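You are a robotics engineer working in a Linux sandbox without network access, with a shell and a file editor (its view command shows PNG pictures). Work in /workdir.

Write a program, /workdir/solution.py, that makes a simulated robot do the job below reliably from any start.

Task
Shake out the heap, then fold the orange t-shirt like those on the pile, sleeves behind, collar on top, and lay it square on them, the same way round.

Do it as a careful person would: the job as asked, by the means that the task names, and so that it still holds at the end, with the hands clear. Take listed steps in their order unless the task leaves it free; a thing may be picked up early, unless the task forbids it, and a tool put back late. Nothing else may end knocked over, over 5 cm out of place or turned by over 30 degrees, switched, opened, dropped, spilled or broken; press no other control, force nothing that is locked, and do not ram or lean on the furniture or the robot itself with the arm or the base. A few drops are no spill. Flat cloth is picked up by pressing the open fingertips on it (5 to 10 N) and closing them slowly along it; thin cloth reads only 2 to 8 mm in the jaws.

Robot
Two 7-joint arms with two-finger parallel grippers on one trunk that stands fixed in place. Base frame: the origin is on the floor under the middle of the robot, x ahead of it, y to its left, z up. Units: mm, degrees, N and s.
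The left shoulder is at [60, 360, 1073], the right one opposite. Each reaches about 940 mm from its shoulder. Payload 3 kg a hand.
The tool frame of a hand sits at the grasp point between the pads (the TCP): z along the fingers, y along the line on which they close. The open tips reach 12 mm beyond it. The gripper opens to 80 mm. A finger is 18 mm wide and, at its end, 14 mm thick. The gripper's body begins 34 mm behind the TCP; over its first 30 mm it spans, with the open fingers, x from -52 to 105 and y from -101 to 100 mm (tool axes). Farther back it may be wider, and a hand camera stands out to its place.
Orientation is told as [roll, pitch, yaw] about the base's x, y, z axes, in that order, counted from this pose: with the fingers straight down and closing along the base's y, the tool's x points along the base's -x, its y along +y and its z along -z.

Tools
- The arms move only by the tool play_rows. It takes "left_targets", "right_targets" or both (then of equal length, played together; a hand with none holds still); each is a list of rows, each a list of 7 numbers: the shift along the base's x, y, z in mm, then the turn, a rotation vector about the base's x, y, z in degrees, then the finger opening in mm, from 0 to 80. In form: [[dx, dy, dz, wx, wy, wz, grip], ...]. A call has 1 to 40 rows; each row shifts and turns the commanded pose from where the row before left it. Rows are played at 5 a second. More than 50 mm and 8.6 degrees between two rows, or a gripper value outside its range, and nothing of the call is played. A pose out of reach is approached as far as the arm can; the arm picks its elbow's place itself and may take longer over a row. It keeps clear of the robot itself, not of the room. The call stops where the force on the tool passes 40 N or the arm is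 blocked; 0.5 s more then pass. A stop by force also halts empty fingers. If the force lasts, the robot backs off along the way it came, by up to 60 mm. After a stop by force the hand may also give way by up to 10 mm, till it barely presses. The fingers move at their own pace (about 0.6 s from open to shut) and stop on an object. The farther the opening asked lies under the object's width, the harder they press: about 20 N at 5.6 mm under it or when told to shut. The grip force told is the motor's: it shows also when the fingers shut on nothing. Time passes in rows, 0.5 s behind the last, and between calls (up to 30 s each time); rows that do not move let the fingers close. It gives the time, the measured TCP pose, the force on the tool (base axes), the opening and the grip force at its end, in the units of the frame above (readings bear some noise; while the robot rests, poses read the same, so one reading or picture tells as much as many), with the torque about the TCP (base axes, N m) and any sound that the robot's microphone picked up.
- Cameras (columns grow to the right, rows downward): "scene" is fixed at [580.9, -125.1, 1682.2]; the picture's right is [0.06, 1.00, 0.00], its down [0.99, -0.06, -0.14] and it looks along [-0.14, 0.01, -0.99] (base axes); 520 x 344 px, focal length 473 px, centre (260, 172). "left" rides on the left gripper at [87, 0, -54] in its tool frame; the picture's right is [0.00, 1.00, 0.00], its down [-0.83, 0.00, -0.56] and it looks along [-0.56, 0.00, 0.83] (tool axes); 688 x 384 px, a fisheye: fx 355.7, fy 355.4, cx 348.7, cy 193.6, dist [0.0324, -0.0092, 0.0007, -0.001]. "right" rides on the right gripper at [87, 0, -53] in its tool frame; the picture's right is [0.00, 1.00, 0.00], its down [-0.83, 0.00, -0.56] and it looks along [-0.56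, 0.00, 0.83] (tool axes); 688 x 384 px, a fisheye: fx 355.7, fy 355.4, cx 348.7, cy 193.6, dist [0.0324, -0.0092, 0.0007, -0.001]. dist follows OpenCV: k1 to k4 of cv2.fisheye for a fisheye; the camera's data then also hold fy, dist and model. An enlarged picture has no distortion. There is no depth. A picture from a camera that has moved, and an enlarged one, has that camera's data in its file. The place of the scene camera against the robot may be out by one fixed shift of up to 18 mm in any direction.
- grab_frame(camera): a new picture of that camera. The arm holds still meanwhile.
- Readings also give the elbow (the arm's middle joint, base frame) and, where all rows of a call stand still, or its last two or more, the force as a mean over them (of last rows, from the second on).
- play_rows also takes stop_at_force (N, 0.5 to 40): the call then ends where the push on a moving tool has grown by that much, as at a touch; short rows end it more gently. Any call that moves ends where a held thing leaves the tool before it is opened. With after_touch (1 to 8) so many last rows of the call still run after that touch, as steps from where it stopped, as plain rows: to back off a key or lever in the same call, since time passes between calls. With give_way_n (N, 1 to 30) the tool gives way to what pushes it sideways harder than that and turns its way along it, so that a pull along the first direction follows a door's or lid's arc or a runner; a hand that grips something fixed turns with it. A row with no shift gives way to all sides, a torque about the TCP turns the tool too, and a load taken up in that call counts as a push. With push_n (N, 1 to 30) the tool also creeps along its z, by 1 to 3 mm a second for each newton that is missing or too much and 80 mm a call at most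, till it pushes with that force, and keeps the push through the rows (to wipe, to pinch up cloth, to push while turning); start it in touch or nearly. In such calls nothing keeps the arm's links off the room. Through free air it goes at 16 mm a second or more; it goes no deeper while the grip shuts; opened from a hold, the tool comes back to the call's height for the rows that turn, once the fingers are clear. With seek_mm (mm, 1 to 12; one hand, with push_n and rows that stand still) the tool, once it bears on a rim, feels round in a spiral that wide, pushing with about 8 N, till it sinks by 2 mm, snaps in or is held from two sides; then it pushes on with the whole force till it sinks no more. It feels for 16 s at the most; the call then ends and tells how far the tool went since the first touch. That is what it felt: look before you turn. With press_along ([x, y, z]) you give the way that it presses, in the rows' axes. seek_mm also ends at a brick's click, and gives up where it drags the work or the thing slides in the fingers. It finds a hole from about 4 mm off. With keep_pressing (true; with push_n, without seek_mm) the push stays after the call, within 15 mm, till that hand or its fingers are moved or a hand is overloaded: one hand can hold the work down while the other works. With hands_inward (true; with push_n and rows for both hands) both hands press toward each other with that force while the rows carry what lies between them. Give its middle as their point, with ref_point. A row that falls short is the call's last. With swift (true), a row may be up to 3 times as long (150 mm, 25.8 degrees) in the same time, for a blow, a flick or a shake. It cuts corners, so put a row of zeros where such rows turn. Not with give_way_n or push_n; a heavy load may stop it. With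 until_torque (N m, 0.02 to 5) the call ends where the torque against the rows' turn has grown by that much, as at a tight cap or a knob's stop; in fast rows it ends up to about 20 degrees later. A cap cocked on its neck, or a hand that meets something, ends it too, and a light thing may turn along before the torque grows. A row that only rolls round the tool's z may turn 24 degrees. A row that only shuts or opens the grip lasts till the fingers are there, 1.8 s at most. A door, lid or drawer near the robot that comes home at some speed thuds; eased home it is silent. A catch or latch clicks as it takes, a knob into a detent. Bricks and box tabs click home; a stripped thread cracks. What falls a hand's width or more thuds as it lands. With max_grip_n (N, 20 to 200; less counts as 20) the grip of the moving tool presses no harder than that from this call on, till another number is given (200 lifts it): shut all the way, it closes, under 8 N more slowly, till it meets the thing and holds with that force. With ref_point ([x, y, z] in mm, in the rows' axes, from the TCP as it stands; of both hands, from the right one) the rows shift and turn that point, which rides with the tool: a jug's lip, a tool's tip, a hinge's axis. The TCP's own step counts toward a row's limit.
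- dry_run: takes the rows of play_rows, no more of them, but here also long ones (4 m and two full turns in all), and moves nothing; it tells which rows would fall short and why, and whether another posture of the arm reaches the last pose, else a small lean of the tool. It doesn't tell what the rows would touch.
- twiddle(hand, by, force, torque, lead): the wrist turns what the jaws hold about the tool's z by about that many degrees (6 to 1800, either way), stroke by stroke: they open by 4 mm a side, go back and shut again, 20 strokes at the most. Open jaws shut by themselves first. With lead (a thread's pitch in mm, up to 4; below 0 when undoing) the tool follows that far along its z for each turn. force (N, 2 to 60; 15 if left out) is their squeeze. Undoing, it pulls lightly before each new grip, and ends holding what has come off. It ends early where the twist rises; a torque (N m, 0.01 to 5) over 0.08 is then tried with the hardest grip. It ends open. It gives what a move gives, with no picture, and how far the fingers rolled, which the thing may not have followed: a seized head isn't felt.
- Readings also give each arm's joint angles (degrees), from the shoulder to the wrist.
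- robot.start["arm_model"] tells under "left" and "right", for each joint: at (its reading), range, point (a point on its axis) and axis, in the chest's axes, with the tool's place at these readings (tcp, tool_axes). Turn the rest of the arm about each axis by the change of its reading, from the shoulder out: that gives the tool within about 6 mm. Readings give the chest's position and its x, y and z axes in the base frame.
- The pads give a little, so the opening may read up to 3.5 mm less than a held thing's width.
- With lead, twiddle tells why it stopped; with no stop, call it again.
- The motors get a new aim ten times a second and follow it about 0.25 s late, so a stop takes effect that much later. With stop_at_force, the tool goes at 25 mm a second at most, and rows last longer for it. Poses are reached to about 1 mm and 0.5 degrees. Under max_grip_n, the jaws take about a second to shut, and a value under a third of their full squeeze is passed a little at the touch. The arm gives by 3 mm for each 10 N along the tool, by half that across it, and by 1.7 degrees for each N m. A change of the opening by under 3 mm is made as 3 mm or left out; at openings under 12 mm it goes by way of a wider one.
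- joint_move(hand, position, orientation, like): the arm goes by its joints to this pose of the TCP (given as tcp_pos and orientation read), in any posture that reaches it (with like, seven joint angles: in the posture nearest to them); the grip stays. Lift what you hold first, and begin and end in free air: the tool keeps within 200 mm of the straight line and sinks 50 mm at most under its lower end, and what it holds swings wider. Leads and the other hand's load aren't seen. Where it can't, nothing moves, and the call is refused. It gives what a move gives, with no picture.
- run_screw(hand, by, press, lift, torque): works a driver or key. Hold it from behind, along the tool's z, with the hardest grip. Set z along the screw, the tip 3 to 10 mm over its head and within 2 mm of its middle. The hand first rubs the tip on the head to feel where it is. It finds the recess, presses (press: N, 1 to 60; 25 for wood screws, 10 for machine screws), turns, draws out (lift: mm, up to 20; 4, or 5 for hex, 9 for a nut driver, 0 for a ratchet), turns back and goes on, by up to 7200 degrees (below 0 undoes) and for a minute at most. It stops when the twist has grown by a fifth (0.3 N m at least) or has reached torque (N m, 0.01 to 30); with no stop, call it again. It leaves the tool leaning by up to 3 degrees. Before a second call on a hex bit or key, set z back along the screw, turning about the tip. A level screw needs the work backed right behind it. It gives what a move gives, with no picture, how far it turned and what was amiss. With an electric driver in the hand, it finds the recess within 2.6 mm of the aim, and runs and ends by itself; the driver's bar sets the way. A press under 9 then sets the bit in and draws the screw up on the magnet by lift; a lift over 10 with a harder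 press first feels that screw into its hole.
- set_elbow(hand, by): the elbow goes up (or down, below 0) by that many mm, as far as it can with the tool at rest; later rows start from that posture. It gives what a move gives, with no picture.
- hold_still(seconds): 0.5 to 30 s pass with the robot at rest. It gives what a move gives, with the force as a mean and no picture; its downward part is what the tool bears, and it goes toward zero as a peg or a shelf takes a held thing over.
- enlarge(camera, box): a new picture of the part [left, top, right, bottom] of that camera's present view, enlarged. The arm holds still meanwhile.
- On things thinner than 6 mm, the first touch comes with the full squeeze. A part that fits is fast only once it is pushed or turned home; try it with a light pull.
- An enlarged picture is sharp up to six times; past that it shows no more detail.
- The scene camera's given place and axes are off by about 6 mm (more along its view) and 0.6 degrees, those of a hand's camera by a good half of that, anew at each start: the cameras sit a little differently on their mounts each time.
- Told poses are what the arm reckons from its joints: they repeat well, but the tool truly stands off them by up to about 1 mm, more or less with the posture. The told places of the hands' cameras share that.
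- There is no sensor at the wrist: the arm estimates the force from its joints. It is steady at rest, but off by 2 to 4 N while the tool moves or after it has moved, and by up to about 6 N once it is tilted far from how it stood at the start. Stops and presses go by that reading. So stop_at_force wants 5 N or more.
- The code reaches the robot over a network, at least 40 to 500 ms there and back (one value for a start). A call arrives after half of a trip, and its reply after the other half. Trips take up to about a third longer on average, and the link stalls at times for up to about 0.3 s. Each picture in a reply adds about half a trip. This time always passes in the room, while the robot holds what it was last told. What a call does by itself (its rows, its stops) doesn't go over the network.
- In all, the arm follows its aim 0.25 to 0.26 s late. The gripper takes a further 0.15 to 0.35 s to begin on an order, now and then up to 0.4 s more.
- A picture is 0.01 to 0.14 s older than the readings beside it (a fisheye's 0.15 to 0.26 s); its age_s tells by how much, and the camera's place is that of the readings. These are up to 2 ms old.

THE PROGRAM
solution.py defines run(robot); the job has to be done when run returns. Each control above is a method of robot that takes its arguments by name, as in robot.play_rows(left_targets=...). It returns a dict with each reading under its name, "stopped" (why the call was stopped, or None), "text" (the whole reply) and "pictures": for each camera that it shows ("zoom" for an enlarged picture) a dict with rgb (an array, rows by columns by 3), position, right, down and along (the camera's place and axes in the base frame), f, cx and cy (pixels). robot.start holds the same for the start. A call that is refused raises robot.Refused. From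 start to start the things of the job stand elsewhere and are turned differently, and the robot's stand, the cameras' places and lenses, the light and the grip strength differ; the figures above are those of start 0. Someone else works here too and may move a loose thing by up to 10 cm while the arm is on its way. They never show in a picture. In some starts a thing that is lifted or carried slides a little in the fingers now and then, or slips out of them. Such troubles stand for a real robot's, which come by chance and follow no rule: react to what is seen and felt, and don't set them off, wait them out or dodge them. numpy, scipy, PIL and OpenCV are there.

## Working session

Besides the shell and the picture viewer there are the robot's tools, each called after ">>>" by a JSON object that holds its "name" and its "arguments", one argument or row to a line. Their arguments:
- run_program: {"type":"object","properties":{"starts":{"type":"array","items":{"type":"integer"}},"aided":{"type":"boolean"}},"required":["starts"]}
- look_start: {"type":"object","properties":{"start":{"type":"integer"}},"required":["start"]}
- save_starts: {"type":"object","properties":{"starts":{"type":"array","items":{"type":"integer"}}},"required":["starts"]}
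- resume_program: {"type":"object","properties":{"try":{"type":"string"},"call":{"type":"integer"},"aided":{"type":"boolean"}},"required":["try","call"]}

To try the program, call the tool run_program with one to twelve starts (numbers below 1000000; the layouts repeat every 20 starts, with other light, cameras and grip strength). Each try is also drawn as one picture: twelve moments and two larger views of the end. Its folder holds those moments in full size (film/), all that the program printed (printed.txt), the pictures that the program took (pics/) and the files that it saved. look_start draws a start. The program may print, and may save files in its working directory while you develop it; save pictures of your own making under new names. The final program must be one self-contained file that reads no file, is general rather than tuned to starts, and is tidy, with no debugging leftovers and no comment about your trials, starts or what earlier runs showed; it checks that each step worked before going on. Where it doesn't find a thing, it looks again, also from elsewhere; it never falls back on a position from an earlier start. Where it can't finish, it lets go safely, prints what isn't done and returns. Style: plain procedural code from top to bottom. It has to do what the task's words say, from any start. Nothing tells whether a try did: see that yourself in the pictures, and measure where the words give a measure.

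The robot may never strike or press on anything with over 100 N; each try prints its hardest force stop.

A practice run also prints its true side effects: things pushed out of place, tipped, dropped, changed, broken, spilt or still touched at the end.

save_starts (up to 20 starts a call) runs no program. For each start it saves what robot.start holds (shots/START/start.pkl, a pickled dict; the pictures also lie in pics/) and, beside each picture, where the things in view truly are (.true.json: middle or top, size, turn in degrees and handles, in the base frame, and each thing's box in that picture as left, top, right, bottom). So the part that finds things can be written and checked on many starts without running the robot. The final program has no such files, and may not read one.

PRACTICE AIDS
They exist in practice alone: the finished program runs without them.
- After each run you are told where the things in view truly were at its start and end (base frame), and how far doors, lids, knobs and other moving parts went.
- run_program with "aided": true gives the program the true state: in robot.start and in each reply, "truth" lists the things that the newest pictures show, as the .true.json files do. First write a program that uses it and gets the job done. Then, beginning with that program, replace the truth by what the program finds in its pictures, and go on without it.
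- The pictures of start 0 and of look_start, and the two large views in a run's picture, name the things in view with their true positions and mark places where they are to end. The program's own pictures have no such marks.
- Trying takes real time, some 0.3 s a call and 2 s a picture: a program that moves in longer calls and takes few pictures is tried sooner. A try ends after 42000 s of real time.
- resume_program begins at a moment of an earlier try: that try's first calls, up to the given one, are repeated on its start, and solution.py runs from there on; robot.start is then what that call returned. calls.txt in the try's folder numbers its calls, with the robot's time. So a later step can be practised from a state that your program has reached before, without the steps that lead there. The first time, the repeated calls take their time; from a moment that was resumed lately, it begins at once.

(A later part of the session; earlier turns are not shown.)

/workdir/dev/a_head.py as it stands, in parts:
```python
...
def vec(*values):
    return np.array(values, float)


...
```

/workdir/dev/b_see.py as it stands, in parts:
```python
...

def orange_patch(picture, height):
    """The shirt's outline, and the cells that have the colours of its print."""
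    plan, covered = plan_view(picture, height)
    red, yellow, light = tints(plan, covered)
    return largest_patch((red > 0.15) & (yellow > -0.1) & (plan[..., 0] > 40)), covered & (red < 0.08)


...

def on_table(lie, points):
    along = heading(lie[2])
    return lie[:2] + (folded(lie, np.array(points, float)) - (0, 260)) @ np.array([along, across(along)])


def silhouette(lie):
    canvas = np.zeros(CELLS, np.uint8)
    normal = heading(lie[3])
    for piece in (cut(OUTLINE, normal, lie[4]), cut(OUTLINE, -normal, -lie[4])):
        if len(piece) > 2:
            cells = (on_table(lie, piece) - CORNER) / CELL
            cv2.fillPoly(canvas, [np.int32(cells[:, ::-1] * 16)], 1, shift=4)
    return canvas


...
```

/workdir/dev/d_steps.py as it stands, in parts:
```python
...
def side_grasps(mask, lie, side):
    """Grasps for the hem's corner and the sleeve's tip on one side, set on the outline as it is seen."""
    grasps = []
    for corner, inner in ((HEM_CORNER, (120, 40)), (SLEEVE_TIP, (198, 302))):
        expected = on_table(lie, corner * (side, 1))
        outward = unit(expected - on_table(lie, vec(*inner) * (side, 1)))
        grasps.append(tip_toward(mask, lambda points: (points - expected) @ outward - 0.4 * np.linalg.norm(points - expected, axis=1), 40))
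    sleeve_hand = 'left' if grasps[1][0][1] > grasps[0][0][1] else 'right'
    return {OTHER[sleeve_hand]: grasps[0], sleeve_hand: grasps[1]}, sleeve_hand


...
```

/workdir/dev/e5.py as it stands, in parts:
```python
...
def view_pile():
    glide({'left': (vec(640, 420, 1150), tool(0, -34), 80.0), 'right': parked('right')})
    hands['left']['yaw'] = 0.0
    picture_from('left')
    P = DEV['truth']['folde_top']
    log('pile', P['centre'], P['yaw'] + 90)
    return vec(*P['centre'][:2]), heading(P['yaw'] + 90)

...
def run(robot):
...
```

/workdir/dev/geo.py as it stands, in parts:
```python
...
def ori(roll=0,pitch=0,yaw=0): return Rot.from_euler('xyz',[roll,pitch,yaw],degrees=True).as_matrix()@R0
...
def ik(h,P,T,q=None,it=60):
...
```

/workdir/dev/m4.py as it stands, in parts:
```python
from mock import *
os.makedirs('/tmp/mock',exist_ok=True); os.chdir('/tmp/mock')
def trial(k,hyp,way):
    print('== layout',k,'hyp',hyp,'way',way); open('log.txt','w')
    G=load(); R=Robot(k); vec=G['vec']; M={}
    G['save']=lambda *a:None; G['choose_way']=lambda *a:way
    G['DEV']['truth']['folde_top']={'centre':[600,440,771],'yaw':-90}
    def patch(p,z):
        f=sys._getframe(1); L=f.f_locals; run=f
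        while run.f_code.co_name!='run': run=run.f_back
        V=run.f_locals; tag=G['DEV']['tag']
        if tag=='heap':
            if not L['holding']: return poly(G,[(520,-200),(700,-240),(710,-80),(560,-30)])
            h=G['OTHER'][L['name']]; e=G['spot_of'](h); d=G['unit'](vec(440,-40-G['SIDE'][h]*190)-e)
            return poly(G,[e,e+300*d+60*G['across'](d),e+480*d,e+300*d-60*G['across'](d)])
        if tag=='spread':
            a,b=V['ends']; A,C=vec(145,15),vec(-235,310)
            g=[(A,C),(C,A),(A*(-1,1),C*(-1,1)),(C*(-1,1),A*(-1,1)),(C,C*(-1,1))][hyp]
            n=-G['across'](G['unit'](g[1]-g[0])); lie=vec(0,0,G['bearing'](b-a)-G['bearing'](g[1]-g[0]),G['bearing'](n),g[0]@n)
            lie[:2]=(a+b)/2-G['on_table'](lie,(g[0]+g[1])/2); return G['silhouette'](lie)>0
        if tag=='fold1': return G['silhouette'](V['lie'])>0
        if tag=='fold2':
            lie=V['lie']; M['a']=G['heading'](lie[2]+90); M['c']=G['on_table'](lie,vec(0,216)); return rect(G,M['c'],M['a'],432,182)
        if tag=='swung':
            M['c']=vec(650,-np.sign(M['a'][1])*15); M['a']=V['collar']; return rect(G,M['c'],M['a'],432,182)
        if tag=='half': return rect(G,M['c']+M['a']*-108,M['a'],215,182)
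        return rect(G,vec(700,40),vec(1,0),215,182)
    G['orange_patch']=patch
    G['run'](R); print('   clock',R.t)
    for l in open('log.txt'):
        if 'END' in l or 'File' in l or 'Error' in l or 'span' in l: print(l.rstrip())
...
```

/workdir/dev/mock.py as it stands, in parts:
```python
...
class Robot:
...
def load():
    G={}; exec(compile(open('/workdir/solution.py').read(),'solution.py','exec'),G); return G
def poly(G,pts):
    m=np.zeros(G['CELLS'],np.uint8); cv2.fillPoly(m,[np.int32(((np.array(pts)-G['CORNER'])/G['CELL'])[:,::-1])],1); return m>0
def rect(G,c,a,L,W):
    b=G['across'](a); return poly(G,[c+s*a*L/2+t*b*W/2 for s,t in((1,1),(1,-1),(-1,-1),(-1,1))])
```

```bash
cd /workdir/dev; cat > m5.py <<'E'
from mock import *
os.makedirs('/tmp/mock',exist_ok=True); os.chdir('/tmp/mock')
def trial(k,hyp,up):
    print('== layout',k,'hyp',hyp,'up',up); open('log.txt','w')
    G=load(); R=Robot(k); vec=G['vec']; M={}
    G['save']=lambda *a:None; G['face_up']=lambda *a:up
    G['DEV']['truth']['folde_top']={'centre':[600,440,771],'yaw':-90}
    def patch(p,z):
        f=sys._getframe(2); L=f.f_locals; run=f
        while run.f_code.co_name!='run': run=run.f_back
        V=run.f_locals; tag=G['DEV']['tag']
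        if tag=='heap':
            if not L['holding']: return poly(G,[(520,-200),(700,-240),(710,-80),(560,-30)])
            h=G['OTHER'][L['name']]; e=G['spot_of'](h); d=G['unit'](vec(440,-40-G['SIDE'][h]*190)-e); M['n']=M.get('n',0)+1
            return poly(G,[e,e+300*d+60*G['across'](d),e+(490 if M['n']>k%2 else 400)*d,e+300*d-60*G['across'](d)])
        if tag=='spread':
            a,b=vec(450,220),vec(450,-250); A,C=vec(145,15),vec(-235,310)
            g=[(A,C),(C,A),(A*(-1,1),C*(-1,1)),(C*(-1,1),A*(-1,1)),(C,C*(-1,1))][hyp]
            n=-G['across'](G['unit'](g[1]-g[0])); lie=vec(0,0,G['bearing'](b-a)-G['bearing'](g[1]-g[0]),G['bearing'](n),g[0]@n)
            lie[:2]=(a+b)/2-G['on_table'](lie,(g[0]+g[1])/2); return G['silhouette'](lie)>0
        if tag=='fold1': return G['silhouette'](V['expected'])>0
        if tag=='fold2':
            lie=V['lie']; M['a']=G['heading'](lie[2]+90); M['c']=G['on_table'](lie,vec(0,216)); return rect(G,M['c'],M['a'],432,182)
        if tag=='swung':
            M['c']=vec(650,-np.sign(M['a'][1])*15); M['a']=V['collar']; return rect(G,M['c'],M['a'],432,182)
        if tag=='half': return rect(G,M['c']+M['a']*-108,M['a'],215,182)
        return rect(G,vec(700,40),vec(1,0),215,182)
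    G['orange_patch']=lambda p,z:(patch(p,z),None)
    G['run'](R); print('   clock',R.t)
    for l in open('log.txt'):
        if any(w in l for w in ('END','File','Error','span','ends')): print(l.rstrip())
for a in [(0,0,0),(1,1,0),(2,2,0),(3,3,1),(4,4,1),(5,0,1),(8,1,1),(11,1,0)]: trial(*a)
E
python3 m5.py 2>&1 | cut -c1-200
```

```text
== layout 0 hyp 0 up 0
  !! t=49 pinch_once<pinch<lay_and_fold miss 0 near 104 low 774 left J7=118 [460. 224. 765.] [726. 113. 765.]
  !! t=65 lay_and_fold miss 24 near 115 low 798 left J2=-98 [465. 185. 764.] [ 380. -115.  764.]
  !! t=68 turn_over<lay_and_fold miss 21 near 115 low 798 left J2=-98 [566. 181. 764.] [ 657. -112.  764.]
  !! t=70 let_go<lay_and_fold miss 21 near 120 low 798 left J2=-98 [566. 181. 889.] [ 657. -112.  889.]
  !! t=72 look miss 12 near 151 low 944 left J2=-96 [ 430.  500. 1080.] [ 525.  -70. 1298.]
  !! t=76 pinch_once<pinch<fold_other_side miss 44 near 97 low 769 left J2=-98 [751. 181. 765.] [ 841. -110.  765.]
  !! t=79 pinch_once<pinch<fold_other_side miss 45 near 98 low 758 left J2=-98 [751. 181. 755.] [ 844. -110.  755.]
  !! t=80 pinch_once<pinch<fold_other_side miss 44 near 98 low 766 left J2=-98 [751. 181. 773.] [ 844. -110.  773.]
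  !! t=84 turn_over<fold_other_side miss 42 near 91 low 801 left J2=-98 [652. 180. 768.] [ 570. -113.  768.]
  !! t=86 let_go<fold_other_side miss 32 near 92 low 802 left J2=-98 [652. 180. 893.] [ 570. -113.  893.]
  !! t=88 look miss 19 near 136 low 948 left J2=-96 [ 430.  500. 1080.] [ 525.  -70. 1298.]
  !! t=92 swing_strip miss 28 near 160 low 799 left J2=-98 [607. 149. 765.] [ 611. -189.  765.]
  !! t=96 swing_strip miss 50 near 46 low 767 left J2=-98 [813.  59. 755.] [487. -29. 755.]
  !! t=97 swing_strip miss 45 near 35 low 810 left J2=-98 [813.  59. 885.] [487. -29. 885.]
  !! t=100 look miss 36 near 38 low 914 left J2=-97 [ 430.  500. 1080.] [ 525.  -70. 1298.]
  !! t=104 side_by_side<fold_in_half miss 0 near 245 low 984 left J2=-98 [392. 130. 950.] [ 486. -214.  950.]
  !! t=106 pinch_once<pinch<side_by_side<fold_in_half miss 18 near 24 low 799 left J2=-98 [446.  30. 765.] [ 482. -101.  765.]
  !! t=108 pinch_once<pinch<side_by_side<fold_in_half miss 18 near 23 low 789 left J2=-98 [446.  30. 755.] [ 482. -101.  755.]
  !! t=109 pinch_once<pinch<side_by_side<fold_in_half miss 18 near 24 low 797 left J2=-98 [446.  30. 773.] [ 482. -101.  773.]
  !! t=114 turn_over<fold_in_half miss 43 near 24 low 751 left J2=-98 [802. 125. 772.] [838.  -6. 772.]
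  !! t=116 let_go<fold_in_half miss 43 near 54 low 751 left J2=-98 [802. 125. 897.] [838.  -6. 897.]
  !! t=117 part_hands<fold_in_half miss 30 near 126 low 907 left J2=-98 [773. 232. 970.] [ 867. -112.  970.]
  !! t=121 look miss 25 near 249 low 998 left J2=-98 [ 430.  500. 1080.] [ 525.  -70. 1298.]
  !! t=124 view_pile<transport miss 0 near 287 low 1114 left J2=-96 [ 640.  420. 1150.] [ 430. -500. 1080.]
  !! t=128 pinch_once<pinch<transport miss 35 near 413 low 799 left J2=-98 [646.  93. 765.]
  !! t=130 pinch_once<pinch<transport miss 36 near 426 low 789 left J2=-98 [646.  93. 755.]
  !! t=131 pinch_once<pinch<transport miss 36 near 424 low 797 left J2=-98 [646.  93. 773.]
  !! t=135 transport miss 31 near 428 low 824 left J2=-98 [603. 420. 824.]
  !! t=137 transport miss 21 near 485 low 840 left J2=-98 [584. 558. 806.]
  !! t=139 let_go<transport miss 21 near 524 low 840 left J2=-98 [584. 558. 931.]
  !! t=142 view_pile<transport miss 18 near 526 low 980 left J2=-98 [ 640.  420. 1150.] [ 430. -500. 1080.]
  !! t=144 transport miss 14 near 438 low 1015 left J2=-98 [ 450.  250. 1000.]
done 0
   clock 144.60000000000005
   1  52.9 span 290 312 swing -67.7
   1  64.6 ends [566,181] [657,-112] origin [611,-63.0]
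== layout 1 hyp 1 up 0
  !! t=74 pinch_once<pinch<lay_and_fold miss 0 near 103 low 753 right J7=117 [ 737. -145.  765.] [ 458. -258.  765.]
  !! t=90 lay_and_fold miss 22 near 132 low 798 right J2=-98 [380.  91. 764.] [ 430. -221.  764.]
  !! t=93 turn_over<lay_and_fold miss 16 near 125 low 798 right J2=-98 [662.  54. 764.] [ 537. -229.  764.]
  !! t=95 let_go<lay_and_fold miss 16 near 125 low 798 right J2=-98 [662.  54. 889.] [ 537. -229.  889.]
  !! t=98 look miss 0 near 146 low 939 right J2=-96 [ 430.  500. 1080.] [ 525.  -70. 1298.]
  !! t=102 pinch_once<pinch<fold_other_side miss 39 near 98 low 753 right J2=-98 [845.  31. 765.] [ 720. -253.  765.]
  !! t=105 pinch_once<pinch<fold_other_side miss 40 near 99 low 743 right J2=-98 [849.  31. 755.] [ 720. -253.  755.]
  !! t=106 pinch_once<pinch<fold_other_side miss 39 near 99 low 751 right J2=-98 [849.  31. 773.] [ 720. -253.  773.]
  !! t=110 turn_over<fold_other_side miss 37 near 95 low 789 right J2=-98 [569.  66. 768.] [ 617. -239.  768.]
  !! t=112 let_go<fold_other_side miss 25 near 96 low 802 right J2=-98 [569.  66. 893.] [ 617. -239.  893.]
  !! t=115 look miss 17 near 135 low 944 right J2=-96 [ 430.  500. 1080.] [ 525.  -70. 1298.]
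  !! t=118 swing_strip miss 22 near 157 low 799 right J2=-98 [622. 134. 765.] [ 578. -202.  765.]
  !! t=122 swing_strip miss 50 near 47 low 767 right J2=-98 [487.  29. 755.] [813. -59. 755.]
  !! t=123 swing_strip miss 45 near 36 low 810 right J2=-98 [487.  29. 885.] [813. -59. 885.]
  !! t=126 look miss 34 near 66 low 936 right J2=-96 [ 430.  500. 1080.] [ 525.  -70. 1298.]
  !! t=130 side_by_side<fold_in_half miss 10 near 245 low 984 right J2=-98 [486. 212. 950.] [ 392. -132.  950.]
  !! t=132 pinch_once<pinch<side_by_side<fold_in_half miss 18 near 24 low 799 right J2=-98 [482.  99. 765.] [446. -32. 765.]
  !! t=134 pinch_once<pinch<side_by_side<fold_in_half miss 18 near 23 low 789 right J2=-98 [482.  99. 755.] [446. -32. 755.]
  !! t=135 pinch_once<pinch<side_by_side<fold_in_half miss 18 near 24 low 797 right J2=-98 [482.  99. 773.] [446. -32. 773.]
  !! t=140 turn_over<fold_in_half miss 43 near 24 low 751 right J2=-98 [838.   4. 772.] [ 802. -127.  772.]
  !! t=142 let_go<fold_in_half miss 43 near 54 low 751 right J2=-98 [838.   4. 897.] [ 802. -127.  897.]
  !! t=143 part_hands<fold_in_half miss 30 near 126 low 907 right J2=-98 [867. 110. 970.] [ 773. -234.  970.]
  !! t=146 look miss 24 near 256 low 979 right J2=-96 [ 430.  500. 1080.] [ 525.  -70. 1298.]
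  !! t=150 view_pile<transport miss 0 near 427 low 1114 right J2=-98 [ 640.  420. 1150.] [ 430. -500. 1080.]
  !! t=168 view_pile<transport miss 0 near 429 low 981 right J2=-98 [ 640.  420. 1150.] [ 430. -500. 1080.]
done 1
   clock 170.50000000000009
   1  77.6 span 303 316 swing 68.8
   2  89.5 ends [662,54.5] [537,-229] origin [607,11.0]
== layout 2 hyp 2 up 0
  !! t=48 pinch_once<pinch<lay_and_fold miss 23 near 74 low 753  [461. 222. 765.] [733. 112. 765.]
  !! t=51 pinch_once<pinch<lay_and_fold miss 25 near 80 low 743  [461. 222. 755.] [736. 108. 755.]
  !! t=52 pinch_once<pinch<lay_and_fold miss 23 near 80 low 751  [461. 222. 773.] [736. 108. 773.]
  !! t=56 lay_and_fold miss 159 near 91 low 808 right J7=118 [ 620.  180. 1244.] [ 620. -110. 1264.]
  !! t=58 shake<lay_and_fold miss 123 near 259 low 1218 right J7=118 [ 620.  180. 1244.] [ 620. -110. 1264.]
  !! t=64 lay_and_fold miss 394 near 139 low 798 right J7=118 [400. 180. 764.] [ 380. -110.  764.]
  !! t=67 turn_over<lay_and_fold miss 449 near 234 low 798 right J7=118 [470. 190. 764.] [608. -60. 764.]
  !! t=69 let_go<lay_and_fold miss 311 near 240 low 798 right J7=118 [470. 190. 889.] [608. -60. 889.]
  !! t=72 look miss 257 near 227 low 936 right J4=7 [ 430.  500. 1080.] [ 525.  -70. 1298.]
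  !! t=76 pinch_once<pinch<fold_other_side miss 58 near 181 low 775 right J4=7 [660. 247. 765.] [809. -18. 765.]
  !! t=84 turn_over<fold_other_side miss 193 near 95 low 802 right J7=117 [585. 215. 768.] [565. -69. 768.]
  !! t=85 let_go<fold_other_side miss 198 near 98 low 802 right J7=116 [585. 215. 893.] [565. -69. 893.]
  !! t=88 look miss 194 near 111 low 944 right J4=7 [ 430.  500. 1080.] [ 525.  -70. 1298.]
  !! t=92 swing_strip miss 198 near 143 low 799 right J4=7 [527. 186. 765.] [ 601. -144.  765.]
  !! t=96 swing_strip miss 257 near -81 low 766 right J4=7 [814.  59. 755.] [486. -29. 755.]
  !! t=97 swing_strip miss 237 near -87 low 810 right J4=7 [814.  59. 885.] [486. -29. 885.]
  !! t=100 look miss 231 near -61 low 913 right J4=7 [ 430.  500. 1080.] [ 525.  -70. 1298.]
  !! t=104 side_by_side<fold_in_half miss 311 near 272 low 984 right J4=7 [392. 130. 950.] [ 486. -214.  950.]
  !! t=106 pinch_once<pinch<side_by_side<fold_in_half miss 306 near 40 low 799 right J4=7 [439.  28. 765.] [ 474. -103.  765.]
  !! t=108 pinch_once<pinch<side_by_side<fold_in_half miss 277 near 37 low 789 right J4=7 [439.  28. 755.] [ 474. -103.  755.]
  !! t=109 pinch_once<pinch<side_by_side<fold_in_half miss 280 near 40 low 797 right J4=7 [439.  28. 773.] [ 474. -103.  773.]
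  !! t=114 turn_over<fold_in_half miss 265 near 22 low 745 right J4=7 [810. 128. 772.] [846.  -4. 772.]
  !! t=116 let_go<fold_in_half miss 43 near 50 low 745 right J4=7 [810. 128. 897.] [846.  -4. 897.]
  !! t=117 part_hands<fold_in_half miss 193 near 120 low 901 right J4=7 [781. 234. 970.] [ 875. -110.  970.]
  !! t=121 look miss 53 near 264 low 990 right J4=7 [ 430.  500. 1080.] [ 525.  -70. 1298.]
  !! t=124 view_pile<transport miss 318 near 438 low 1114 right J4=7 [ 640.  420. 1150.] [ 430. -500. 1080.]
  !! t=142 view_pile<transport miss 318 near 786 low 980 right J4=7 [ 640.  420. 1150.] [ 430. -500. 1080.]
done 2
   clock 145.00000000000006
   1  52.1 span 298 291 swing -67.4
   2  63.8 ends [470,190] [608,-59.5] origin [575,-21.0]
== layout 3 hyp 3 up 1
  !! t=76 pinch_once<pinch<lay_and_fold miss 76 near 79 low 749  [ 733. -148.  765.] [ 457. -262.  765.]
  !! t=79 pinch_once<pinch<lay_and_fold miss 75 near 73 low 739  [ 721. -133.  755.] [ 464. -244.  755.]
  !! t=80 pinch_once<pinch<lay_and_fold miss 56 near 75 low 747  [ 721. -133.  773.] [ 464. -244.  773.]
  !! t=84 lay_and_fold miss 146 near 88 low 805 left J7=118 [ 620.   79. 1283.] [ 620. -209. 1198.]
  !! t=86 shake<lay_and_fold miss 155 near 177 low 1172 left J7=118 [ 620.   79. 1283.] [ 620. -209. 1198.]
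  !! t=92 lay_and_fold miss 136 near 102 low 798 left J7=116 [380.  79. 764.] [ 465. -209.  764.]
  !! t=99 lay_and_fold miss 5 near 103 low 809 left J7=118 [793.  79. 860.] [ 793. -209.  775.]
  !! t=101 lay_and_fold miss 0 near 96 low 798 left J7=115 [635.  79. 764.] [ 720. -204.  764.]
  !! t=103 let_go<lay_and_fold miss 0 near 96 low 798 left J7=118 [635.  79. 889.] [ 720. -204.  889.]
  !! t=110 pinch_once<pinch<fold_other_side miss 0 near 118 low 785 left J7=118 [430.  83. 765.] [ 520. -218.  765.]
done 3
   clock 178.40000000000012
   1  80.2 span 281 301 swing 66.5
   2  98.6 ends [635,79.1] [720,-204] origin [669,32.3]
== layout 4 hyp 4 up 1
  !! t=49 pinch_once<pinch<lay_and_fold miss 0 near 94 low 762 left J7=118 [461. 216. 765.] [735. 129. 765.]
done 4
   clock 150.30000000000004
   1  52.7 span 289 312 swing -73.2
   1  71.3 ends [622,66.3] [745,-214] origin [673,23.0]
== layout 5 hyp 0 up 1
  !! t=74 pinch_once<pinch<lay_and_fold miss 0 near 108 low 773 left J7=118 [459. 228. 765.] [729. 115. 765.]
  !! t=89 lay_and_fold miss 21 near 137 low 798 left J2=-97 [400. 193. 764.] [ 380. -123.  764.]
  !! t=96 lay_and_fold miss 39 near 108 low 831 left J2=-98 [797. 193. 840.] [ 797. -123.  860.]
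  !! t=99 lay_and_fold miss 45 near 90 low 798 left J2=-98 [765. 190. 764.] [613. -81. 764.]
  !! t=100 let_go<lay_and_fold miss 45 near 95 low 798 left J2=-98 [765. 190. 889.] [613. -81. 889.]
  !! t=103 look miss 30 near 119 low 940 left J2=-97 [ 430.  500. 1080.] [ 525.  -70. 1298.]
  !! t=107 pinch_once<pinch<fold_other_side miss 22 near 74 low 799 left J2=-98 [585. 230. 765.] [433. -40. 765.]
  !! t=109 pinch_once<pinch<fold_other_side miss 22 near 75 low 789 left J2=-98 [585. 230. 755.] [433. -40. 755.]
  !! t=110 pinch_once<pinch<fold_other_side miss 22 near 74 low 797 left J2=-98 [585. 230. 773.] [433. -40. 773.]
  !! t=115 turn_over<fold_other_side miss 35 near 81 low 802 left J2=-98 [686. 207. 768.] [ 705. -102.  768.]
  !! t=116 let_go<fold_other_side miss 35 near 139 low 802 left J2=-98 [686. 207. 893.] [ 705. -102.  893.]
  !! t=119 look miss 22 near 168 low 946 left J2=-97 [ 430.  500. 1080.] [ 525.  -70. 1298.]
  !! t=123 swing_strip miss 41 near 159 low 799 left J2=-98 [719. 164. 765.] [ 643. -166.  765.]
  !! t=127 swing_strip miss 49 near 43 low 768 left J2=-98 [814.  59. 755.] [486. -29. 755.]
  !! t=128 swing_strip miss 45 near 33 low 811 left J2=-98 [814.  59. 885.] [486. -29. 885.]
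  !! t=131 look miss 36 near 35 low 914 left J2=-97 [ 430.  500. 1080.] [ 525.  -70. 1298.]
  !! t=135 side_by_side<fold_in_half miss 0 near 245 low 984 left J2=-98 [392. 130. 950.] [ 486. -214.  950.]
  !! t=137 pinch_once<pinch<side_by_side<fold_in_half miss 18 near 24 low 799 left J2=-98 [446.  30. 765.] [ 482. -101.  765.]
  !! t=139 pinch_once<pinch<side_by_side<fold_in_half miss 18 near 23 low 789 left J2=-98 [446.  30. 755.] [ 482. -101.  755.]
  !! t=140 pinch_once<pinch<side_by_side<fold_in_half miss 18 near 24 low 797 left J2=-98 [446.  30. 773.] [ 482. -101.  773.]
  !! t=145 turn_over<fold_in_half miss 44 near 24 low 751 left J2=-98 [802. 125. 772.] [838.  -6. 772.]
  !! t=147 let_go<fold_in_half miss 43 near 54 low 751 left J2=-98 [802. 125. 897.] [838.  -6. 897.]
  !! t=148 part_hands<fold_in_half miss 30 near 126 low 907 left J2=-98 [773. 232. 970.] [ 867. -112.  970.]
  !! t=151 look miss 25 near 249 low 998 left J2=-98 [ 430.  500. 1080.] [ 525.  -70. 1298.]
  !! t=154 view_pile<transport miss 0 near 287 low 1114 left J2=-96 [ 640.  420. 1150.] [ 430. -500. 1080.]
  !! t=158 pinch_once<pinch<transport miss 45 near 445 low 799 left J2=-98 [736. 106. 765.]
  !! t=160 pinch_once<pinch<transport miss 46 near 456 low 789 left J2=-98 [736. 106. 755.]
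  !! t=162 pinch_once<pinch<transport miss 45 near 453 low 797 left J2=-98 [736. 106. 773.]
  !! t=165 transport miss 42 near 454 low 824 left J2=-98 [608. 421. 844.]
  !! t=168 transport miss 18 near 484 low 840 left J2=-98 [575. 501. 806.]
  !! t=169 let_go<transport miss 18 near 496 low 840 left J2=-98 [575. 501. 931.]
  !! t=171 view_pile<transport miss 0 near 507 low 996 left J2=-96 [ 640.  420. 1150.] [ 430. -500. 1080.]
  !! t=174 transport miss 13 near 438 low 1015 left J2=-98 [ 450.  250. 1000.]
done 5
   clock 174.00000000000014
   1  77.4 span 295 316 swing -67.9
   2  95.8 ends [765,190] [613,-80.8] origin [672,-42.8]
== layout 8 hyp 1 up 1
  !! t=49 pinch_once<pinch<lay_and_fold miss 0 near 100 low 757 right J7=115 [ 734. -143.  765.] [ 460. -254.  765.]
  !! t=65 lay_and_fold miss 21 near 136 low 798 right J2=-97 [380.  91. 764.] [ 400. -221.  764.]
  !! t=72 lay_and_fold miss 39 near 91 low 831 right J2=-98 [793.  91. 860.] [ 793. -221.  840.]
  !! t=74 lay_and_fold miss 45 near 84 low 798 right J2=-98 [617.  51. 764.] [ 767. -216.  764.]
  !! t=76 let_go<lay_and_fold miss 45 near 90 low 798 right J2=-98 [617.  51. 889.] [ 767. -216.  889.]
  !! t=79 look miss 30 near 124 low 940 right J2=-96 [ 430.  500. 1080.] [ 525.  -70. 1298.]
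  !! t=83 pinch_once<pinch<fold_other_side miss 21 near 58 low 799 right J2=-98 [437.  10. 765.] [ 587. -257.  765.]
  !! t=85 pinch_once<pinch<fold_other_side miss 22 near 60 low 789 right J2=-98 [437.  10. 755.] [ 587. -257.  755.]
  !! t=86 pinch_once<pinch<fold_other_side miss 21 near 59 low 797 right J2=-98 [437.  10. 773.] [ 587. -257.  773.]
  !! t=90 turn_over<fold_other_side miss 34 near 67 low 802 right J2=-98 [702.  70. 768.] [ 683. -235.  768.]
  !! t=92 let_go<fold_other_side miss 34 near 136 low 802 right J2=-98 [702.  70. 893.] [ 683. -235.  893.]
  !! t=95 look miss 23 near 158 low 943 right J2=-96 [ 430.  500. 1080.] [ 525.  -70. 1298.]
  !! t=99 swing_strip miss 40 near 159 low 799 right J2=-98 [643. 134. 765.] [ 719. -196.  765.]
  !! t=103 swing_strip miss 49 near 43 low 768 right J2=-98 [486.  29. 755.] [814. -59. 755.]
  !! t=104 swing_strip miss 45 near 33 low 811 right J2=-98 [486.  29. 885.] [814. -59. 885.]
  !! t=107 look miss 33 near 62 low 936 right J2=-96 [ 430.  500. 1080.] [ 525.  -70. 1298.]
  !! t=111 side_by_side<fold_in_half miss 10 near 245 low 984 right J2=-98 [486. 212. 950.] [ 392. -132.  950.]
  !! t=113 pinch_once<pinch<side_by_side<fold_in_half miss 18 near 24 low 799 right J2=-98 [482.  99. 765.] [446. -32. 765.]
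  !! t=115 pinch_once<pinch<side_by_side<fold_in_half miss 18 near 23 low 789 right J2=-98 [482.  99. 755.] [446. -32. 755.]
  !! t=116 pinch_once<pinch<side_by_side<fold_in_half miss 18 near 24 low 797 right J2=-98 [482.  99. 773.] [446. -32. 773.]
  !! t=121 turn_over<fold_in_half miss 43 near 24 low 751 right J2=-98 [838.   4. 772.] [ 802. -127.  772.]
  !! t=123 let_go<fold_in_half miss 43 near 54 low 751 right J2=-98 [838.   4. 897.] [ 802. -127.  897.]
  !! t=124 part_hands<fold_in_half miss 30 near 126 low 907 right J2=-98 [867. 110. 970.] [ 773. -234.  970.]
  !! t=127 look miss 24 near 256 low 979 right J2=-96 [ 430.  500. 1080.] [ 525.  -70. 1298.]
  !! t=131 view_pile<transport miss 0 near 427 low 1114 right J2=-98 [ 640.  420. 1150.] [ 430. -500. 1080.]
  !! t=149 view_pile<transport miss 0 near 428 low 981 right J2=-98 [ 640.  420. 1150.] [ 430. -500. 1080.]
done 8
   clock 151.50000000000003
   1  53.1 span 298 312 swing 68.6
   1  71.5 ends [617,50.7] [767,-216] origin [672,12.7]
== layout 11 hyp 1 up 0
  !! t=75 pinch_once<pinch<lay_and_fold miss 81 near 83 low 749  [ 741. -149.  765.] [ 456. -262.  765.]
  !! t=78 pinch_once<pinch<lay_and_fold miss 81 near 76 low 739  [ 729. -133.  755.] [ 464. -245.  755.]
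  !! t=79 pinch_once<pinch<lay_and_fold miss 62 near 77 low 747  [ 729. -133.  773.] [ 464. -245.  773.]
  !! t=84 lay_and_fold miss 119 near 88 low 805 left J7=118 [ 620.   85. 1273.] [ 620. -215. 1253.]
  !! t=86 shake<lay_and_fold miss 123 near 243 low 1227 left J7=118 [ 620.   85. 1273.] [ 620. -215. 1253.]
  !! t=92 lay_and_fold miss 380 near 174 low 798 left J7=118 [380.  85. 764.] [ 400. -215.  764.]
  !! t=95 turn_over<lay_and_fold miss 422 near 238 low 798 left J7=118 [627.  30. 764.] [ 483. -228.  764.]
  !! t=97 let_go<lay_and_fold miss 228 near 242 low 798 left J7=118 [627.  30. 889.] [ 483. -228.  889.]
  !! t=100 look miss 322 near 201 low 937 left J4=7 [ 430.  500. 1080.] [ 525.  -70. 1298.]
  !! t=105 pinch_once<pinch<fold_other_side miss 312 near 210 low 749 left J4=7 [827. -12. 765.] [ 676. -286.  765.]
  !! t=108 pinch_once<pinch<fold_other_side miss 51 near 189 low 739  [808. -17. 755.] [ 666. -270.  755.]
  !! t=109 pinch_once<pinch<fold_other_side miss 33 near 188 low 747  [808. -17. 773.] [ 666. -270.  773.]
  !! t=113 turn_over<fold_other_side miss 180 near 102 low 787 left J4=7 [565.  42. 768.] [ 583. -250.  768.]
  !! t=115 let_go<fold_other_side miss 185 near 101 low 802 left J4=7 [565.  42. 893.] [ 583. -250.  893.]
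  !! t=117 look miss 330 near 116 low 944 left J4=7 [ 430.  500. 1080.] [ 525.  -70. 1298.]
  !! t=121 swing_strip miss 322 near 135 low 799 left J4=7 [611. 112. 765.] [ 536. -218.  765.]
  !! t=125 swing_strip miss 249 near -83 low 766 left J4=7 [486.  29. 755.] [814. -59. 755.]
  !! t=126 swing_strip miss 237 near -89 low 810 left J4=7 [486.  29. 885.] [814. -59. 885.]
  !! t=129 look miss 350 near -83 low 936 left J4=7 [ 430.  500. 1080.] [ 525.  -70. 1298.]
  !! t=133 side_by_side<fold_in_half miss 342 near 210 low 984 left J4=7 [486. 212. 950.] [ 392. -132.  950.]
  !! t=135 pinch_once<pinch<side_by_side<fold_in_half miss 305 near -2 low 799 left J4=7 [474. 101. 765.] [439. -30. 765.]
  !! t=137 pinch_once<pinch<side_by_side<fold_in_half miss 276 near 4 low 789 left J4=7 [474. 101. 755.] [439. -30. 755.]
  !! t=138 pinch_once<pinch<side_by_side<fold_in_half miss 279 near -1 low 797 left J4=7 [474. 101. 773.] [439. -30. 773.]
  !! t=143 turn_over<fold_in_half miss 258 near 0 low 745 left J4=7 [846.   2. 772.] [ 810. -130.  772.]
  !! t=144 let_go<fold_in_half miss 43 near 51 low 745 left J4=7 [846.   2. 897.] [ 810. -130.  897.]
  !! t=146 part_hands<fold_in_half miss 28 near 120 low 901 left J4=7 [875. 108. 970.] [ 781. -236.  970.]
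  !! t=149 look miss 318 near 256 low 973 left J4=7 [ 430.  500. 1080.] [ 525.  -70. 1298.]
  !! t=152 view_pile<transport miss 292 near 398 low 1114 left J4=7 [ 640.  420. 1150.] [ 430. -500. 1080.]
  !! t=156 pinch_once<pinch<transport miss 54 near 474 low 793 left J4=7 [771.  20. 765.]
  !! t=159 pinch_once<pinch<transport miss 9 near 494 low 783 left J4=7 [771.  19. 755.]
  !! t=160 pinch_once<pinch<transport miss 12 near 489 low 791 left J4=7 [771.  19. 773.]
  !! t=164 transport miss 224 near 490 low 828 left J4=7 [608. 421. 904.]
  !! t=167 transport miss 241 near 696 low 840 left J4=7 [575. 501. 806.]
  !! t=168 let_go<transport miss 242 near 735 low 840 left J4=7 [575. 501. 931.]
  !! t=170 view_pile<transport miss 204 near 703 low 996 left J4=7 [ 640.  420. 1150.] [ 430. -500. 1080.]
  !! t=173 transport miss 361 near 505 low 1015 left J4=7 [ 450.  250. 1000.]
done 11
   clock 173.10000000000014
   1  79.8 span 288 301 swing 67.0
   2  91.5 ends [627,29.5] [483,-228] origin [584,-8.9]
```

```bash
cd /workdir/dev; sed -n '/def ik/,$p' geo.py; python3 - <<'E'
import geo,numpy as np,pickle
st=pickle.load(open('/workdir/shots/0/start.pkl','rb'))
for h,s in(('left',1),('right',-1)):
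    print(h,np.array(geo.AM[h]['range']).tolist())
    for p in ((600,360),(460,220),(730,-110),(380,-110)):
        out=[]
        for yaw in (-60,0,60):
            q=np.array(st[h+'_joint angles'],float)
            q,e,a=geo.ik(h,np.array([p[0],s*p[1],770.]),geo.ori(0,0,yaw),q,200); out.append(int(q[6]))
        print(p,out,np.round(q))
E
grep -h "pinch<lay" /workdir/runs/009_start{4,8,11}/log.txt | grep glide | cut -c1-250
```

```text
def ik(h,P,T,q=None,it=60):
    m=AM[h]; q=np.array(m['at'] if q is None else q,float); lo,hi=np.array(m['range']).T
    for _ in range(it):
        p,t,pts,axs=fk(h,q,True)
        e=np.r_[(P-p)/300,Rot.from_matrix(T@t.T).as_rotvec()]
        if np.linalg.norm(e)<1e-3: break
        J=np.vstack([np.cross(axs,p-pts).T/300,axs.T])
        w=np.ones(7)
        for _ in range(2):
            Jw=J*w; dq=np.degrees(w*(Jw.T@np.linalg.solve(Jw@Jw.T+1e-3*np.eye(6),e)))
            w=np.where(((q>=hi-1)&(dq>0))|((q<=lo+1)&(dq<0)),0,w)
        if _==0 or True:
            N=np.eye(7)-np.linalg.pinv(J,1e-3)@J; dq=dq+(N@np.array([0,0,-0.15*q[2],0,0,0,0]) if np.linalg.norm(e)>0.02 else 0)
        dq*=min(1,15/np.abs(dq).max())
        q=np.clip(q+dq,lo+1,hi-1)
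    return q,np.linalg.norm(e[:3])*300,np.degrees(np.linalg.norm(e[3:]))
left [[-164.0, 164.0], [-99.0, 99.0], [-164.0, 164.0], [6.0, 174.0], [-164.0, 164.0], [-33.0, 179.0], [-209.0, 119.0]]
(600, 360) [-55, -1, 54] [  7.  31.  -6. 127.   8.  22.  54.]
(460, 220) [-34, 21, 77] [ 21.  20.  -1. 150.   3.  10.  77.]
(730, -110) [-24, 35, 95] [35. 77. -0. 38.  0. 65. 95.]
(380, -110) [8, 63, 118] [ 53.  34.   2. 121.  -3.  25. 118.]
right [[-164.0, 164.0], [-99.0, 99.0], [-164.0, 164.0], [6.0, 174.0], [-164.0, 164.0], [-33.0, 179.0], [-209.0, 119.0]]
(600, 360) [61, 3, -55] [ -5.  31.   4. 127.  -6.  22. -56.]
(460, 220) [88, 28, -32] [ 11.  21.   6. 149. -11.  10. -33.]
(730, -110) [95, 35, -24] [ 35.  77.   0.  38.  -0.  65. -25.]
(380, -110) [117, 72, 13] [ 34.  36.  20. 120. -25.  28.  13.]
2242 104.8     glide<pinch<lay_and_fold L [701,-133,765] miss 1 gap 44.0 F [-1,0,0] J [31,70,9,55,4,46,-55] R [490,-214,766] miss 1 gap 43.8 F [0,1,0] J [-4,25,17,142,-29,16,18]
1697  77.7     glide<pinch<lay_and_fold L [476,185,765] miss 1 gap 43.4 F [1,0,2] J [17,24,4,144,-8,13,29] R [699,103,764] miss 1 gap 43.7 F [0,-2,0] J [20,72,29,55,-32,55,-1]
2641 146.6     glide<pinch<lay_and_fold L [466,188,765] miss 1 gap 44.0 F [0,0,0] J [14,23,6,146,-13,12,50] R [698,79.7,766] miss 2 gap 43.7 F [0,0,-3] J [14,74,39,55,-43,63,3]
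1713  82.5     glide<pinch<lay_and_fold L [731,-117,765] miss 2 gap 43.9 F [-1,0,0] J [33,71,4,55,1,40,-17] R [476,-222,766] miss 1 gap 43.6 F [0,1,2] J [-7,25,19,145,-32,15,66]
2855 173.0     glide<pinch<lay_and_fold L [720,-112,766] miss 1 gap 43.8 F [-1,4,-1] J [31,70,8,56,-6,43,-9] R [468,-222,765] miss 0 gap 43.6 F [0,0,1] J [-109,-32,138,143,61,24,6]
```

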